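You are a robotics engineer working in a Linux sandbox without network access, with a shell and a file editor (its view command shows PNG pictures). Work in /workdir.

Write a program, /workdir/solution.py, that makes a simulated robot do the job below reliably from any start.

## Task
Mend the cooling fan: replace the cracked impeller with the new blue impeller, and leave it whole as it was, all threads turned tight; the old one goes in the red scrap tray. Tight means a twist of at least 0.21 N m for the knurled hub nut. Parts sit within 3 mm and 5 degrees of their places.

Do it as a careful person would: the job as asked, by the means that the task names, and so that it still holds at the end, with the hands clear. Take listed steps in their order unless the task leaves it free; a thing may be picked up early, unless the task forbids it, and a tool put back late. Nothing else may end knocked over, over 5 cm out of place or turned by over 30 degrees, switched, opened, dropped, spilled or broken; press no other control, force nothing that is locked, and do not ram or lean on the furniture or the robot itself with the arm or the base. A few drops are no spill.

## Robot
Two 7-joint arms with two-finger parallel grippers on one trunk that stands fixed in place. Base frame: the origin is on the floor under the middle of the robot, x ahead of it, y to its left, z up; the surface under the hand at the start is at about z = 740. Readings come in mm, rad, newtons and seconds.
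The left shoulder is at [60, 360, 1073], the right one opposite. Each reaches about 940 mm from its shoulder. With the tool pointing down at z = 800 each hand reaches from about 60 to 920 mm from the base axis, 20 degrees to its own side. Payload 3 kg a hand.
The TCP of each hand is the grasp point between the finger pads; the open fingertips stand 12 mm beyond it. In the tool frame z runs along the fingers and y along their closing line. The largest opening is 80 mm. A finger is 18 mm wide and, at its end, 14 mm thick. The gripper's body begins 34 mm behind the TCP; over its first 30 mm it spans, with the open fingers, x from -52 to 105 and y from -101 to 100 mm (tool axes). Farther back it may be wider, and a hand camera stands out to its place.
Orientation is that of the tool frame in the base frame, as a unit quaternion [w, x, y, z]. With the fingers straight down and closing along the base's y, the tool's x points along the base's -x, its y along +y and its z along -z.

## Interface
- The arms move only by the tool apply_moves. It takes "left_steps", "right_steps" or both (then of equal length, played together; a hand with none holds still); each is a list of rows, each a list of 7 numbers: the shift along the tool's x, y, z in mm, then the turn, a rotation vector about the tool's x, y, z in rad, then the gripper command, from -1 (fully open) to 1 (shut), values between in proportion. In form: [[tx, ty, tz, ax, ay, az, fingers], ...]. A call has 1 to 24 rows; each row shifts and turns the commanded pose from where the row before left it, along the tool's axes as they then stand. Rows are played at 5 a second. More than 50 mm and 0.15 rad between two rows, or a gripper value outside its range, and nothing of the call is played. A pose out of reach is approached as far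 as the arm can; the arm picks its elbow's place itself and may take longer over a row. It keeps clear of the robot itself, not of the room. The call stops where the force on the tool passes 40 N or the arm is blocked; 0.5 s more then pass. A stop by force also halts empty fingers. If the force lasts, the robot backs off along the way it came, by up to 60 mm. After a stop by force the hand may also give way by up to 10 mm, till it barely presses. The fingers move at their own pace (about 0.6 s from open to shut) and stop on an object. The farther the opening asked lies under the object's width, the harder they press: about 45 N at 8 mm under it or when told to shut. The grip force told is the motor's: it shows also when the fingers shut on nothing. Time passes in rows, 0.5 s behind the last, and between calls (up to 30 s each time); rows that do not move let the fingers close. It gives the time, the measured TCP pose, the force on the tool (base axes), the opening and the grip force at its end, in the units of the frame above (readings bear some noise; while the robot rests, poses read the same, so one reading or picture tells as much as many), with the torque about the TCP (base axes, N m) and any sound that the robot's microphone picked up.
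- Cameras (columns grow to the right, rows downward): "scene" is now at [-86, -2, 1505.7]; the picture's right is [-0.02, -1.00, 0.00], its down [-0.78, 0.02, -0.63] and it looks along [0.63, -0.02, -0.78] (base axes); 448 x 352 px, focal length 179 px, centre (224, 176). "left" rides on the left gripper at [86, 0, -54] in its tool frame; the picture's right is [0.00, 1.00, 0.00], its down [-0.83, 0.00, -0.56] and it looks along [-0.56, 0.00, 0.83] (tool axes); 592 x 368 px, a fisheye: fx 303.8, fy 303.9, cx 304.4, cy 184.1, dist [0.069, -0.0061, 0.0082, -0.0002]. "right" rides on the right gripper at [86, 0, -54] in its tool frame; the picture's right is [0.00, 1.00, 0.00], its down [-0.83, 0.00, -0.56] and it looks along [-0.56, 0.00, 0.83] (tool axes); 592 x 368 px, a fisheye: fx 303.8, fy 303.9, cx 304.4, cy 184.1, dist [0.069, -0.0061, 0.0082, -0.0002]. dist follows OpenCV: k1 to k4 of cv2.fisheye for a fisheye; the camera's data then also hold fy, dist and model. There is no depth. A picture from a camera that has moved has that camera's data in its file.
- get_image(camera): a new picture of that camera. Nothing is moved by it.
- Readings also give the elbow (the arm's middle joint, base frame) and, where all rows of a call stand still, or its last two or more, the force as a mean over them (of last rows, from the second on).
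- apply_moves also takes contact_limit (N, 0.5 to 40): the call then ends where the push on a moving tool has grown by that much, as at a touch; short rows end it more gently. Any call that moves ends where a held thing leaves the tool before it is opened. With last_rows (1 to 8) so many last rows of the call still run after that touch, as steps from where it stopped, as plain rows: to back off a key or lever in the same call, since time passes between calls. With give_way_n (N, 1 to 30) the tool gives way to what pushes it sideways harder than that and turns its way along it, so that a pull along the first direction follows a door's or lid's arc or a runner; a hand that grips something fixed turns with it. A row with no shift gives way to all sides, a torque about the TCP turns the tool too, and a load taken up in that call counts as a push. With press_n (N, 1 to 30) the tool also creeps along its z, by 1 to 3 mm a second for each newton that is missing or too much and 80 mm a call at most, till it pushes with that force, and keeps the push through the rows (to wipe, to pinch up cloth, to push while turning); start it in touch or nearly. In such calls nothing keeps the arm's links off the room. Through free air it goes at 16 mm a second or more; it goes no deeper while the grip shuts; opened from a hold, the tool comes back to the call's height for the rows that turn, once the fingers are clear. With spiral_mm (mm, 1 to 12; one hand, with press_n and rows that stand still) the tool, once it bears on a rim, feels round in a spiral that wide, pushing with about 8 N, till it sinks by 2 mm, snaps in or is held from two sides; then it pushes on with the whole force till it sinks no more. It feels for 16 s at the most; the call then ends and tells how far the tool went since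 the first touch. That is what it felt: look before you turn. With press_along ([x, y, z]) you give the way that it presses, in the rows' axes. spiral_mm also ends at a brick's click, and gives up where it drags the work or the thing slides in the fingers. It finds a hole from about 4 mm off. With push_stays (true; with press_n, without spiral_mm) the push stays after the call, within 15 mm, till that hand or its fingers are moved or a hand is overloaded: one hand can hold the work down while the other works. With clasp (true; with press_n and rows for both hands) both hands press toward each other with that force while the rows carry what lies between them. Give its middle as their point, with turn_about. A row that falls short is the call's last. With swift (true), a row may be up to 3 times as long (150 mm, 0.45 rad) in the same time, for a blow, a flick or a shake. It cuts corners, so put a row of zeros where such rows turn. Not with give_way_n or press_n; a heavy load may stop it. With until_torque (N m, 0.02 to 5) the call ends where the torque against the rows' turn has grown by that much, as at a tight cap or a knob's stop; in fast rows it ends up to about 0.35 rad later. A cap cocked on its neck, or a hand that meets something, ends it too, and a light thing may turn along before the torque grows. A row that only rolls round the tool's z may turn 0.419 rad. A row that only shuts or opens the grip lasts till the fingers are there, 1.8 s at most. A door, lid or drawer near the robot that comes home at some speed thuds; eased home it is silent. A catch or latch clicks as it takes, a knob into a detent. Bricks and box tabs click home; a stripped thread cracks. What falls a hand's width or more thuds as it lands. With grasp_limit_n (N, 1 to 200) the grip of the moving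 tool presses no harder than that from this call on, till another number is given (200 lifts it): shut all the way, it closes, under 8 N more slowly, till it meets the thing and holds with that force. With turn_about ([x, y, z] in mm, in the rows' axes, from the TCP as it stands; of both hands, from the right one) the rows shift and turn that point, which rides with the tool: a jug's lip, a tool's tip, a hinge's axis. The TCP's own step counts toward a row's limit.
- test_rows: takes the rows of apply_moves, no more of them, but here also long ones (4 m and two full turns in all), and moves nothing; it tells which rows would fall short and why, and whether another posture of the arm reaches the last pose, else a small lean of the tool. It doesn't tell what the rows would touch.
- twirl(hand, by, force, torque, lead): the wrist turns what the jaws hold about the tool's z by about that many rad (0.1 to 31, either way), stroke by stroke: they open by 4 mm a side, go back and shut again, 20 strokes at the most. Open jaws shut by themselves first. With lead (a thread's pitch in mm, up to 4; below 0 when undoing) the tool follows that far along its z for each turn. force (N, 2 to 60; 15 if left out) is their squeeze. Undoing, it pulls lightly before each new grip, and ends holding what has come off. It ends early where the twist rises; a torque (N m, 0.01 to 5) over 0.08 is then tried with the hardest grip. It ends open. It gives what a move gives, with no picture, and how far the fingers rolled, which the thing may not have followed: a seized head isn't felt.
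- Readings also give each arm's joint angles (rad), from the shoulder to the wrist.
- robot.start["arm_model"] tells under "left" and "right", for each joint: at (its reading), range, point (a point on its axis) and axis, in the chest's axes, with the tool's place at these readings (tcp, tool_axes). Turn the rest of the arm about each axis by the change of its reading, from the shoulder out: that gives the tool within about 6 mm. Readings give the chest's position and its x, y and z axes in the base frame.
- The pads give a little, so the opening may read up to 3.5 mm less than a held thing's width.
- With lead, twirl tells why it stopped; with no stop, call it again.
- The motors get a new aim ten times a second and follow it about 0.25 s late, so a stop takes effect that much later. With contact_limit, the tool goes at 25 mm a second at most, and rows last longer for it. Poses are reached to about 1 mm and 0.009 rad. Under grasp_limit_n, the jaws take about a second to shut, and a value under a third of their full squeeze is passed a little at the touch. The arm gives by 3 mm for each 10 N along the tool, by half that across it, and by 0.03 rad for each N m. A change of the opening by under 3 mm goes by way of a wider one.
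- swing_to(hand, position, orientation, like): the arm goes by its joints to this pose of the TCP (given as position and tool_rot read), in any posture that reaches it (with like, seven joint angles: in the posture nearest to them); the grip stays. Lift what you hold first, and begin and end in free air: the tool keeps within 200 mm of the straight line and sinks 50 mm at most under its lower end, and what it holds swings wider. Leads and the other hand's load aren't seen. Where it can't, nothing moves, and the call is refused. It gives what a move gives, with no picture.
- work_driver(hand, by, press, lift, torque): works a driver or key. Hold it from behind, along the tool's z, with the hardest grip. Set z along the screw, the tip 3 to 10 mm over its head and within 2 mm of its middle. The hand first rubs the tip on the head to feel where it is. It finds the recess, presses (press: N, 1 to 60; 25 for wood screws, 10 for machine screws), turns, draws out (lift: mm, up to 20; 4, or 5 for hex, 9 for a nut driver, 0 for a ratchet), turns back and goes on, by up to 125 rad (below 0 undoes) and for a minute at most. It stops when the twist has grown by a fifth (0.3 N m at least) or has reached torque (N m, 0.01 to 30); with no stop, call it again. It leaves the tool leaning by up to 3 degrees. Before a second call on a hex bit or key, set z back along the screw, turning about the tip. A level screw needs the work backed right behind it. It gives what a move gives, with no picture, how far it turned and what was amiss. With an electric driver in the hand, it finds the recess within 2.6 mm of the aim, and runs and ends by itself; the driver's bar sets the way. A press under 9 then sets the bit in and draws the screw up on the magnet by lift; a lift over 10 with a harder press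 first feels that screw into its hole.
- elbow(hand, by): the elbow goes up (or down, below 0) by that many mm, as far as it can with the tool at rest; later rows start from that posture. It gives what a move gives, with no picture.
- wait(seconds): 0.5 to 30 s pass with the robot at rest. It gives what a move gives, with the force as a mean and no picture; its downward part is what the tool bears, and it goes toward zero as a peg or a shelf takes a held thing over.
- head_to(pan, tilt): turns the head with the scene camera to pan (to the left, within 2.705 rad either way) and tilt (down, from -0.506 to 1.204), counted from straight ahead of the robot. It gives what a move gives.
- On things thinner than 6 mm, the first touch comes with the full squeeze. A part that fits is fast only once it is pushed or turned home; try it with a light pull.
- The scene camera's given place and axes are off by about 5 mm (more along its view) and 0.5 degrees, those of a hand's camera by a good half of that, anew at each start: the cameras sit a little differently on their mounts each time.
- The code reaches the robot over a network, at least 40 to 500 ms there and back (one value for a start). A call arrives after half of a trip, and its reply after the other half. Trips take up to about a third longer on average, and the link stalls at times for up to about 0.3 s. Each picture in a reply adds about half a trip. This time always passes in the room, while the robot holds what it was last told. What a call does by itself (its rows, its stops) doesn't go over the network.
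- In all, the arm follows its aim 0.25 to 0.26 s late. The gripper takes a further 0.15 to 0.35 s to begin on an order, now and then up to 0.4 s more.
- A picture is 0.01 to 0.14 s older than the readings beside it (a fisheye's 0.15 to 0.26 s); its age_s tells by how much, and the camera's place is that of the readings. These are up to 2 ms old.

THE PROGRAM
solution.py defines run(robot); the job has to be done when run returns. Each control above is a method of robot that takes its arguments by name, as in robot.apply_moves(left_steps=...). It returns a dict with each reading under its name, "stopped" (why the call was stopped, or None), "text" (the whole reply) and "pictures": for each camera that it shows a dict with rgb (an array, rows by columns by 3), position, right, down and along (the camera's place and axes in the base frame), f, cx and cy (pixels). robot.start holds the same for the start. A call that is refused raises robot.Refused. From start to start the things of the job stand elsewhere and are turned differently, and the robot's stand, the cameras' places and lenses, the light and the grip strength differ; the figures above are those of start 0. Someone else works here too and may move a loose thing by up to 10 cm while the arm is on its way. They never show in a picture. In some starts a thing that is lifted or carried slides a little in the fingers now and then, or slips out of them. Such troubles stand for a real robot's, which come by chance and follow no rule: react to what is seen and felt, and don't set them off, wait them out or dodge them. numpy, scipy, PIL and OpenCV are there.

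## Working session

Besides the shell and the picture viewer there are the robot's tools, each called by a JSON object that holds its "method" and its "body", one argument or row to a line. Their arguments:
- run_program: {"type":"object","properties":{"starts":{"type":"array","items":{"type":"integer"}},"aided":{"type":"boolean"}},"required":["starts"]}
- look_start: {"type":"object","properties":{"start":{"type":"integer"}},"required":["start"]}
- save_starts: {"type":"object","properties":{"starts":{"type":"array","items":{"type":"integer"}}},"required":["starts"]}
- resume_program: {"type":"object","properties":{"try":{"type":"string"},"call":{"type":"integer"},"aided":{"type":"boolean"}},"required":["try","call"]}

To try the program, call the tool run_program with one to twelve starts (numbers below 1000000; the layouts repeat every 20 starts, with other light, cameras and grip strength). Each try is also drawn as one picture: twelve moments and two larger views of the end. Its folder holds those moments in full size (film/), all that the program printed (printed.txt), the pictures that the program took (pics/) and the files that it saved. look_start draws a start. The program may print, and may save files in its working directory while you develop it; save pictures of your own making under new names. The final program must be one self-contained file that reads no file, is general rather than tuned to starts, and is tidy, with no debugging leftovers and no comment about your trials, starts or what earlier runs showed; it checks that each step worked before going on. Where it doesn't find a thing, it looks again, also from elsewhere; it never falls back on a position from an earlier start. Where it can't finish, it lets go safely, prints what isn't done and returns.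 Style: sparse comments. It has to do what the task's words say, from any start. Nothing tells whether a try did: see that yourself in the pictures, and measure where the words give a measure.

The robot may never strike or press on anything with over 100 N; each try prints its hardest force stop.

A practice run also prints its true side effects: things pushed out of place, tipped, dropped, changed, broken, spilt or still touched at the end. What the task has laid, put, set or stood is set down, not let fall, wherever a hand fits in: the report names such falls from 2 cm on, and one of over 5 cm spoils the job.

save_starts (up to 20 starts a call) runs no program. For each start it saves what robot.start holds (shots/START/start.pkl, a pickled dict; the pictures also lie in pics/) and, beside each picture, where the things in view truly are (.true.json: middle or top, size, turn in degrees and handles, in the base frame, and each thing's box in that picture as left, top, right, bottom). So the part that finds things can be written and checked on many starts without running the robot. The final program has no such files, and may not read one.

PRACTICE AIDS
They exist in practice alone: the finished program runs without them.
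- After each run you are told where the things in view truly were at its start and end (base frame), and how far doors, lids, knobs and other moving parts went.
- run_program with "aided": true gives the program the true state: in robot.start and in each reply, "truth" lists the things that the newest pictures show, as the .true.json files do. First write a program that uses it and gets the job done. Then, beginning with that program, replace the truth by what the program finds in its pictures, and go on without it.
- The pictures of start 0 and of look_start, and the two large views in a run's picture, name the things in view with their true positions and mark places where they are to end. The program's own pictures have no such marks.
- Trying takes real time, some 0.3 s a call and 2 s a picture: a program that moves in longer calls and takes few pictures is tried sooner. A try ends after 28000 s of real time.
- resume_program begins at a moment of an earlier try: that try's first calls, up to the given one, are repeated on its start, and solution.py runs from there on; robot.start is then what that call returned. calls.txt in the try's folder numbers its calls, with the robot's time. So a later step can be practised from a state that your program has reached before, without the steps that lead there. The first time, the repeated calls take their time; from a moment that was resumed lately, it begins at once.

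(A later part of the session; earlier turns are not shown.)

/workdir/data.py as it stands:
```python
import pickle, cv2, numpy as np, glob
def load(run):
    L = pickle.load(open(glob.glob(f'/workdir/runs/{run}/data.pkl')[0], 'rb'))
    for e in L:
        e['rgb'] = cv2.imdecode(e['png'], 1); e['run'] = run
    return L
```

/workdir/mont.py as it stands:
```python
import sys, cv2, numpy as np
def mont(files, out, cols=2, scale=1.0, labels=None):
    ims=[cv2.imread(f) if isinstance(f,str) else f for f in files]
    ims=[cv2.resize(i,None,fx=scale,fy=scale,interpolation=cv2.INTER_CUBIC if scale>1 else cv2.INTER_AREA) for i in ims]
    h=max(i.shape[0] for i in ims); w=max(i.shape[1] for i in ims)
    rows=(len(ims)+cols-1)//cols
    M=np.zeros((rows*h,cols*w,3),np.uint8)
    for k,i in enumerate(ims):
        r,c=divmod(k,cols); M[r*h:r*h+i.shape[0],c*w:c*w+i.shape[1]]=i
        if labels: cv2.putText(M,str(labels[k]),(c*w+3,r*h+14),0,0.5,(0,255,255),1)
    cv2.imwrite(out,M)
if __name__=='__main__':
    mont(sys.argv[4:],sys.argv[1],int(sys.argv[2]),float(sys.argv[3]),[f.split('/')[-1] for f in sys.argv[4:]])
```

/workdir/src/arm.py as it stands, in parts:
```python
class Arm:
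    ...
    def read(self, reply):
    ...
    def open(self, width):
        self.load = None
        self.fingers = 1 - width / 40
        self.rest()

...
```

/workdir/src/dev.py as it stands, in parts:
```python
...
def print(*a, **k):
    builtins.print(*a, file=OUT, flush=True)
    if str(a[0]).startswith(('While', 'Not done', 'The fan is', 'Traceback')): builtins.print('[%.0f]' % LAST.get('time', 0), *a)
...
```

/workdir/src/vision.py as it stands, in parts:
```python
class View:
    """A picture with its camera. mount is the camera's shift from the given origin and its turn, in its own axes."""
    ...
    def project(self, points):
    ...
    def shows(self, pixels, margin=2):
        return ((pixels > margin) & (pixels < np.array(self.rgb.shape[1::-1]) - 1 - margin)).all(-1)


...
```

```bash
cd /workdir && cat > nutcrops.py <<'E'
import sys; sys.path.insert(0,'.')
import glob, numpy as np, cv2
from data import load
from mont import mont
ims=[];labs=[]
for run in sorted(glob.glob('runs/041_*')):
    d=load(run.split('/')[1]); last=None
    for k,e in enumerate(d):
        t=e['truth'].get('nut')
        if not t or e['camera']=='scene' or e.get('load')=='nut': continue
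        key=(tuple(np.round(np.array(t['centre'])/6)),t['tilt'])
        b=t.get('box')
        if t['tilt']>20 and key!=last and b and b[2]-b[0]>45:
            last=key
            cx,cy=(b[0]+b[2])//2,(b[1]+b[3])//2
            im=cv2.getRectSubPix(e['rgb'],(130,130),(float(cx),float(cy)))[...,::-1]
            ims.append(np.ascontiguousarray(im)); labs.append('%s/%d t%d z%d'%(run[14:],k,t['tilt'],t['centre'][2]))
print(len(ims)); print(t)
mont(ims[:24],'v/m.png',6,1.6,labs)
E
python nutcrops.py
```

```text
0
{'name': 'knurled hub nut', 'centre': [651.0, 34.0, 795.0], 'size': [28.0, 28.0, 14.0], 'yaw': -98.0, 'tilt': 0, 'foot_top_z': [788.0, 802.0]}Traceback (most recent call last):
  File "/workdir/nutcrops.py", line 19, in <module>
    mont(ims[:24],'v/m.png',6,1.6,labs)
    ~~~~^^^^^^^^^^^^^^^^^^^^^^^^^^^^^^^
  File "/workdir/mont.py", line 5, in mont
    h=max(i.shape[0] for i in ims); w=max(i.shape[1] for i in ims)
ValueError: max() iterable argument is empty
```

View /workdir/v/m.png

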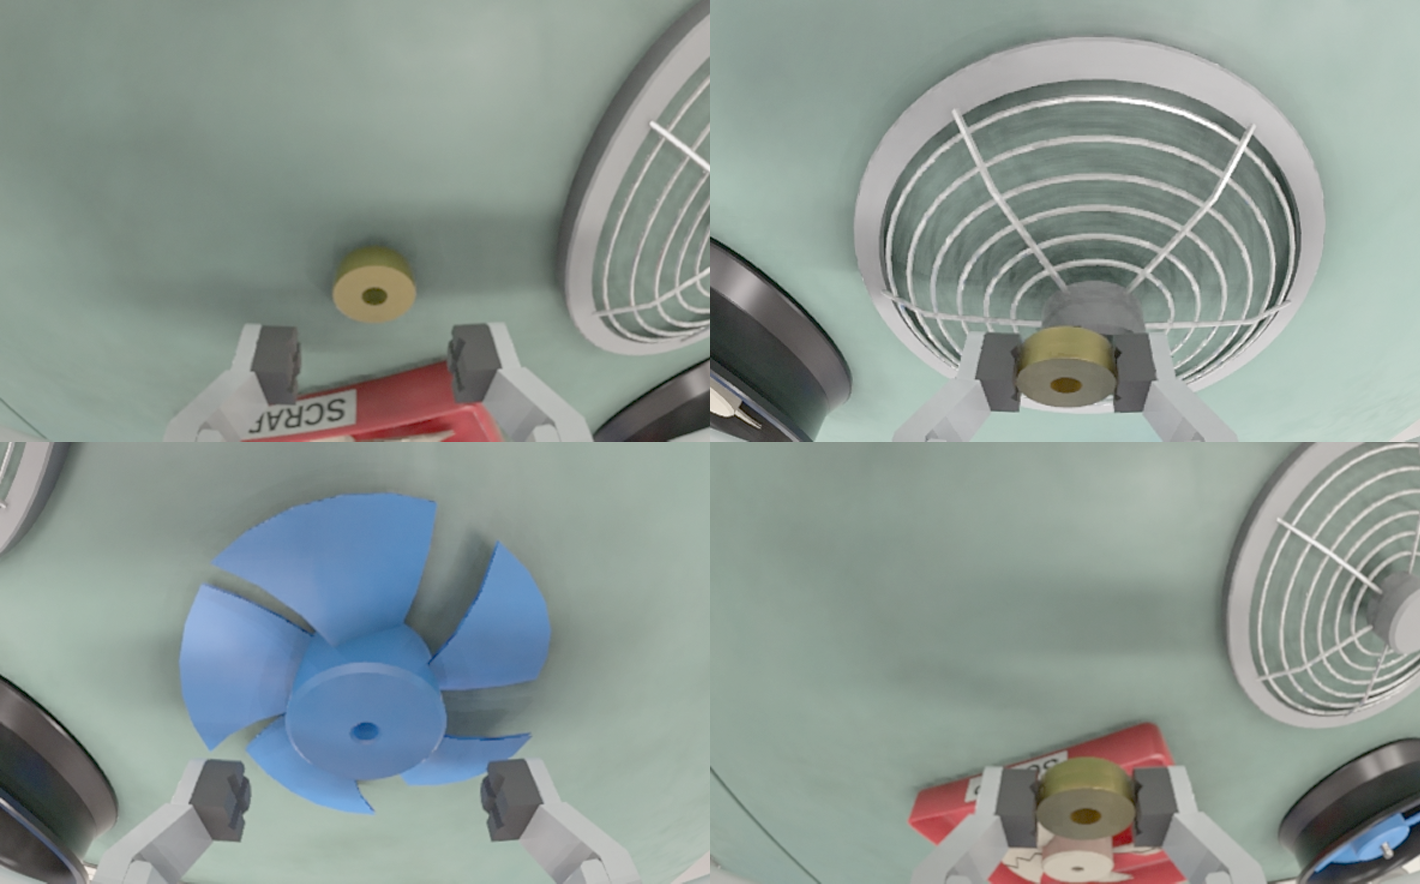

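```bash
cd /workdir && cat lib.py | head -30; cat > nutcrops.py <<'E'
import sys; sys.path.insert(0,'.')
import glob, numpy as np, cv2
from data import load
from mont import mont
exec(open('src/head.py').read()+open('src/vision.py').read())
ims=[];labs=[]
for run in sorted(glob.glob('runs/041_*')):
    d=load(run.split('/')[1]); best={}
    for k,e in enumerate(d):
        t=e['truth'].get('nut')
        if not t or e['camera']=='scene' or e.get('load')=='nut' or t['tilt']<20: continue
        key=(tuple(np.round(np.array(t['centre'])/30)),t['tilt']//10)
        v=View(e,np.array(e['position']),np.zeros(6)); c=np.array(t['centre']); px=v.project(c)
        dist=np.linalg.norm(c-e['position'])
        if v.shows(px,30) and (key not in best or dist<best[key][0]): best[key]=(dist,k,px,t)
    for dist,k,px,t in list(best.values())[:3]:
        im=cv2.getRectSubPix(d[k]['rgb'],(130,130),(float(px[0]),float(px[1])))[...,::-1]
        ims.append(np.ascontiguousarray(im)); labs.append('%s/%d t%d z%d'%(run[14:],k,t['tilt'],t['centre'][2]))
print(len(ims))
mont(ims[:24],'v/m.png',6,1.8,labs)
E
python nutcrops.py
```

```text
SEEN=[]
def seen(part,view,pose,share,give): SEEN.append((pose.copy(),share))
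for f in ('head','vision','parts'): exec(open(f'/workdir/src/{f}.py').read())
import os, pickle, time
from data import load
from mont import mont
np.set_printoptions(precision=2, suppress=True, linewidth=170)
BOTTOM={'guard':18.5,'housing':29.5,'nut':7,'new':16,'old':16,'tray':14}
LEV=np.array([0,-40.7,-93.6,0,0,0])
PARTS=dict(housing=make_housing(),guard=make_guard(),old=make_impeller('old',BEIGE),new=make_impeller('new',BLUE),nut=make_nut(),tray=make_tray())
def true_pose(e,name):
    t=e['truth'][name]; return np.array([*t['centre'][:2],np.mean(t['foot_top_z'])-BOTTOM[name],0,0,np.radians(t['yaw'])])
def tool(e):
    w,x,y,z=e[e['camera']+'_tool_rot']; return np.array(e[e['camera']+'_position']),Rotation.from_quat([x,y,z,w]).as_matrix()
def view(e,mount=None):
    if e['camera']=='scene': return View(e,np.array(e['position']),np.zeros(6))
    return View(e,np.array(e[e['camera']+'_position']),LEV.copy() if mount is None else mount)
def draw(view,shape,pose,found=None,scale=2):
    im=cv2.resize(view.rgb.astype(np.uint8)[:,:,::-1],None,fx=scale,fy=scale,interpolation=cv2.INTER_CUBIC)
    for l in shape:
        p,uv,n,c=trace(view,l,pose,3)
        for q in view.project(placed(pose,p)): cv2.circle(im,tuple(np.round((q+0.5)*scale-0.5).astype(int)),1,(0,0,255),-1)
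    return im
def ortho(v,c,z,half=80,step=0.25,yaw=0):
    g=np.arange(-half,half,step); X,Y=np.meshgrid(g,-g); P=np.stack([X,Y,0*X],-1)@turn(0,0,yaw).T+[c[0],c[1],z]
    return v.sample(v.project(P)).astype(np.uint8)[:,:,::-1].copy()
17
```

View /workdir/v/m.png

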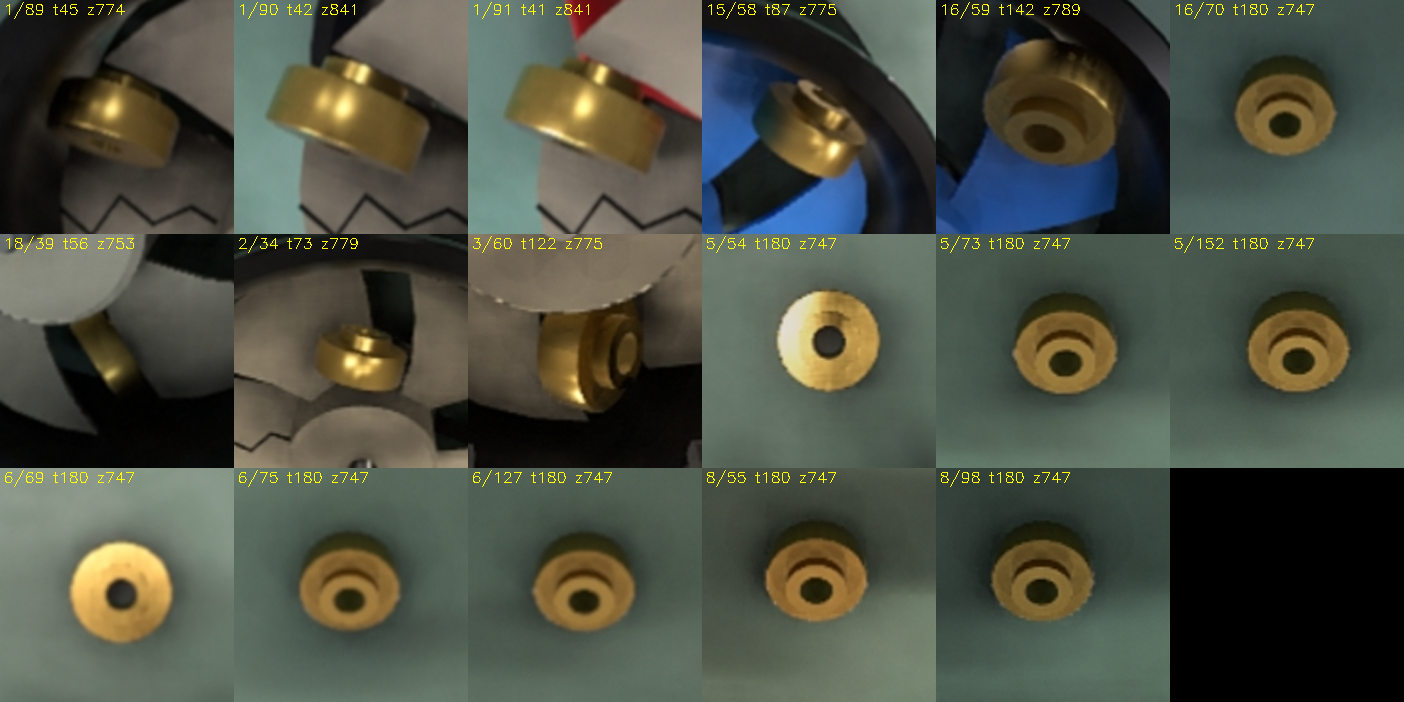

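```bash
cd /workdir && cd runs/042_start43/pics && ls *.png | awk -F_ '$1>=300 && $1<=415' | tr '\n' ' '; python /workdir/mont.py /workdir/v/m.png 4 0.6 $(ls *.png | awk -F_ '$1>=300 && $1<=415' | grep -v scene | head -20)
```

```text
300_left.png 307_left.png 311_right.png 314_right.png 319_right.png 330_left.png 333_left.png 336_left.png 343_left.png 346_left.png 353_left.png 354_scene.png 364_right.png 368_right.png 373_right.png 376_right.png 382_right.png 390_left.png 393_left.png 399_left.png 403_left.png 415_left.png 
```

View /workdir/v/m.png

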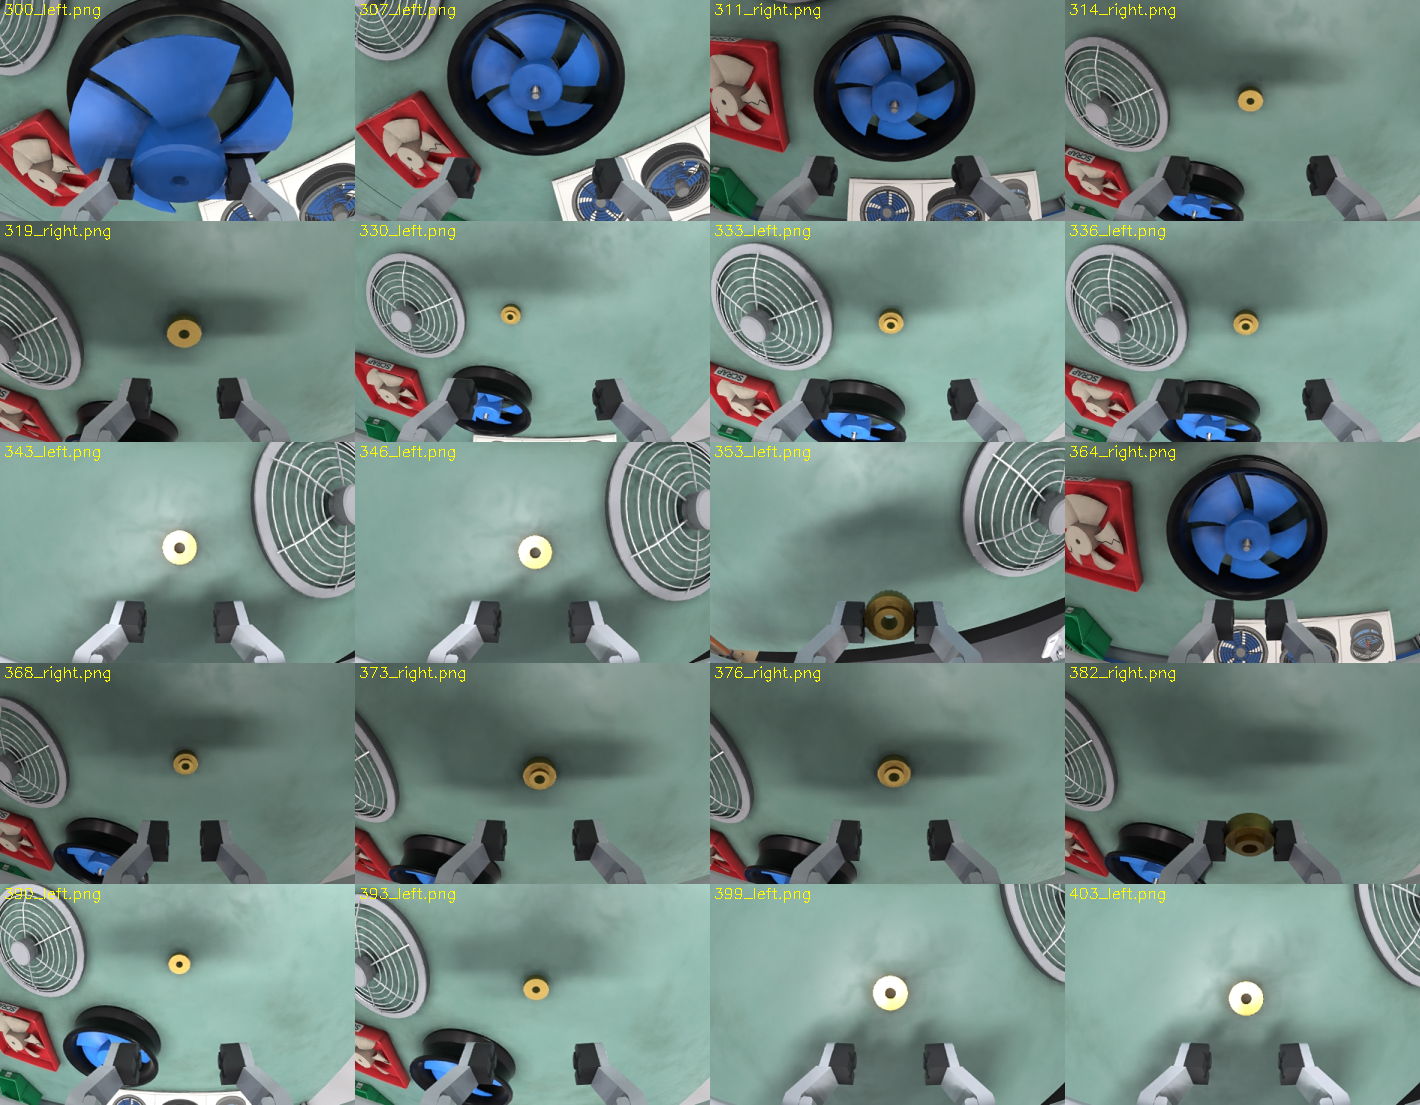

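```bash
cd /workdir && for r in runs/0[23]*/; do [ -f $r/log.txt ] && ! grep -q "^PLAN" $r/log.txt && grep -H -B1 "slipped out" $r/log.txt | cut -c1-170 | grep -v "^--" | sed 's/runs\///; s/\/log.txt//'; done | head -50; echo; for r in runs/041*/; do grep -H -A4 "INJECT ('nut" $r/log.txt | grep "MISHAP" | sed 's/runs\///; s/\/log.txt//' | cut -c1-200; done
```

```text
027_start14/-   ## right 354.5 [449.2  53.  855.6] stopped in row 8 (right hand): the held thing left the tool; the commanded pose is now the measured one
027_start14/:While trying to put the blue impeller on the shaft: the blue impeller slipped out of the right hand
027_start5/-   ## right 323.3 [ 639.1 -201.5  853.4] stopped in row 9 (right hand): the held thing left the tool; the commanded pose is now the measured one
027_start5/:While trying to put the cracked impeller in the tray: the cracked impeller slipped out of the right hand
039_start20/-   ## right 310.5 [474.7   2.3 856.1] stopped in row 6 (right hand): the held thing left the tool; the commanded pose is now the measured one
039_start20/:While trying to put the cracked impeller in the tray: the cracked impeller slipped out of the right hand
039_start20/-   ## right 457.0 [ 399.4 -395.5  848.1] stopped in row 8 (right hand): the held thing left the tool; the commanded pose is now the measured one
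039_start20/:While trying to put the cracked impeller in the tray: the cracked impeller slipped out of the right hand
039_start20/-   ## right 481.1 [ 407.1 -392.9  841.3] stopped in row 8 (right hand): the held thing left the tool; the commanded pose is now the measured one
039_start20/:While trying to put the cracked impeller in the tray: the cracked impeller slipped out of the right hand
039_start20/-   ## left 791.8 [357.9 195.8 839.6] stopped in row 8 (left hand): the held thing left the tool; the commanded pose is now the measured one
039_start20/:While trying to clip the guard on: the guard slipped out of the left hand
039_start20/-   ## left 820.7 [358.4 194.6 857.5] stopped in row 8 (left hand): the held thing left the tool; the commanded pose is now the measured one
039_start20/:While trying to clip the guard on: the guard slipped out of the left hand
039_start29/-   ## left 610.7 [443.2 140.1 858.1] stopped in row 6 (left hand): the held thing left the tool; the commanded pose is now the measured one
039_start29/:While trying to clip the guard on: the guard slipped out of the left hand

041_start1/-[280] MISHAP 31: housing [537, 59, 770] -110 t0; new [723, 278, 756] 86 t0; nut [498, 15, 774] -146 t45; guard [350, 175, 758] -81 t0; old [537, 59, 772] -111 t0; tray [670, -254, 754] -91
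041_start10/-[351] MISHAP 38: housing [628, 73, 770] -119 t0; new [566, 321, 756] 129 t0; nut [520, 161, 747] 111 t0; guard [405, 41, 758] -67 t0; old [628, 73, 772] -119 t0; tray [553, -215, 754] -52
041_start15/-[497] MISHAP 58: housing [560, 55, 770] -80 t0; new [560, 55, 772] -85 t1; nut [497, 47, 775] 117 t87; guard [435, 289, 758] -27 t0; old [678, -244, 760] -80 t0; tray [679, -244, 754] -95
041_start16/-[574] MISHAP 59: housing [600, 16, 770] -46 t0; new [601, 16, 772] 98 t0; nut [544, -6, 789] 11 t142; guard [446, 179, 758] -7 t0; old [623, -250, 760] -46 t0; tray [621, -250, 754] -56 t
041_start18/-[324] MISHAP 39: housing [617, -95, 770] -71 t0; new [563, 145, 756] 75 t0; nut [563, -99, 753] 90 t56; guard [395, -104, 758] -132 t0; old [617, -95, 772] -76 t0; tray [625, -392, 754] -
041_start2/-[264] MISHAP 32: housing [640, 129, 770] -87 t0; new [597, 376, 756] -12 t0; nut [598, 128, 779] 83 t73; guard [436, 220, 758] -44 t0; old [640, 128, 772] -91 t0; tray [644, -137, 754] -11
041_start3/-[371] MISHAP 39: housing [610, -61, 770] -77 t0; new [659, 188, 756] 98 t0; nut [566, -66, 775] 138 t122; guard [411, 45, 758] -113 t0; old [610, -61, 772] -79 t0; tray [609, -312, 754] -1
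041_start8/-[371] MISHAP 49: housing [492, 32, 770] -54 t0; new [492, 32, 772] 88 t0; nut [382, -167, 747] -84 t180; guard [359, 205, 758] -20 t0; old [554, -216, 760] -56 t0; tray [556, -217, 754] -1
041_start9/-[399] MISHAP 56: housing [653, 34, 770] -109 t0; new [653, 34, 772] -109 t0; nut [578, 6, 802] -133 t0; guard [450, 130, 758] -76 t0; old [547, -220, 760] -109 t0; tray [547, -220, 754] -1
```

```bash
cd /workdir && cd runs/042_start46/pics && sed -n '1,400p' ../calls.txt | awk '$1>150 && $1<215' | tr '\n' ';' | cut -c1-1500; python /workdir/mont.py /workdir/v/m.png 4 0.55 $(ls *.png | awk -F_ '$1>=150 && $1<=215' | grep -v scene | head -12)
```

```text
151 289.6 s apply_moves;152 291.0 s apply_moves;153 292.4 s apply_moves;154 293.8 s apply_moves;155 295.2 s apply_moves;156 296.7 s apply_moves;157 298.1 s apply_moves;158 299.6 s apply_moves;159 301.7 s apply_moves;160 303.1 s apply_moves;161 304.5 s apply_moves;162 305.7 s apply_moves;163 308.8 s apply_moves;164 310.0 s apply_moves;165 313.7 s apply_moves;166 315.5 s apply_moves;167 315.8 s get_image;168 317.3 s apply_moves;169 318.3 s apply_moves;170 318.6 s get_image;171 320.6 s apply_moves;172 321.8 s apply_moves;173 322.8 s apply_moves;174 323.8 s apply_moves;175 324.2 s get_image;176 326.8 s apply_moves;177 328.3 s apply_moves;178 329.9 s apply_moves;179 331.1 s apply_moves;180 332.2 s apply_moves;181 332.5 s get_image;182 333.2 s get_image;183 335.4 s apply_moves;184 339.0 s apply_moves;185 341.4 s apply_moves;186 342.9 s apply_moves;187 344.7 s apply_moves;188 348.3 s apply_moves;189 350.7 s apply_moves;190 351.7 s apply_moves;191 352.0 s get_image;192 354.8 s apply_moves;193 355.9 s apply_moves;194 356.2 s get_image;195 358.5 s apply_moves;196 359.8 s apply_moves;197 360.8 s apply_moves;198 361.8 s apply_moves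;199 362.1 s get_image;200 364.8 s apply_moves;201 367.1 s apply_moves;202 368.8 s apply_moves;203 370.8 s apply_moves;204 371.8 s apply_moves;205 372.1 s get_image;206 375.2 s apply_moves;207 376.2 s apply_moves;208 376.6 s get_image;209 380.6 s apply_moves;210 383.4 s apply_moves;211 384.8 s apply_moves;212 386.5 s apply_moves;213 387.5 s apply_moves;214 388.
```

View /workdir/v/m.png

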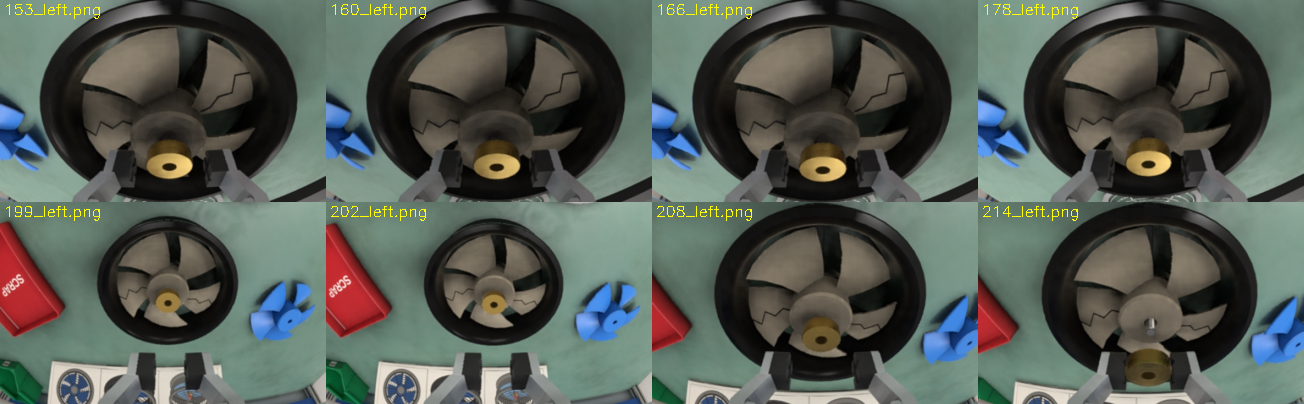

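```bash
cd /workdir && cat > t_brass.py <<'E'
from lib import *
def brass(rgb):
    rgb = rgb / np.percentile(rgb, 97, axis=(0,1)) ** 0 
    warm = rgb[..., :2].min(-1)
    return np.clip(((warm - rgb[..., 2] - 4) / (warm + 10) - 0.2) / 0.2, 0, 1)
ims=[]
for run,k in (('041_start1',89),('041_start16',59),('041_start18',39),('041_start2',34),('041_start6',69),('041_start8',55),('041_start3',60),('041_start15',58)):
    e=load(run)[k]; b=brass(e['rgb'].astype(np.float32))
    ims+= [e['rgb'][...,::-1].copy(), cv2.cvtColor((b*255).astype(np.uint8),cv2.COLOR_GRAY2BGR)]
for f in ('343_left','376_right'):
    im=cv2.imread(f'runs/042_start43/pics/{f}.png'); b=brass(im[...,::-1].astype(np.float32))
    ims+= [im, cv2.cvtColor((b*255).astype(np.uint8),cv2.COLOR_GRAY2BGR)]
mont(ims,'v/m.png',4,0.6)
E
python t_brass.py
```

```text
(no output)
```

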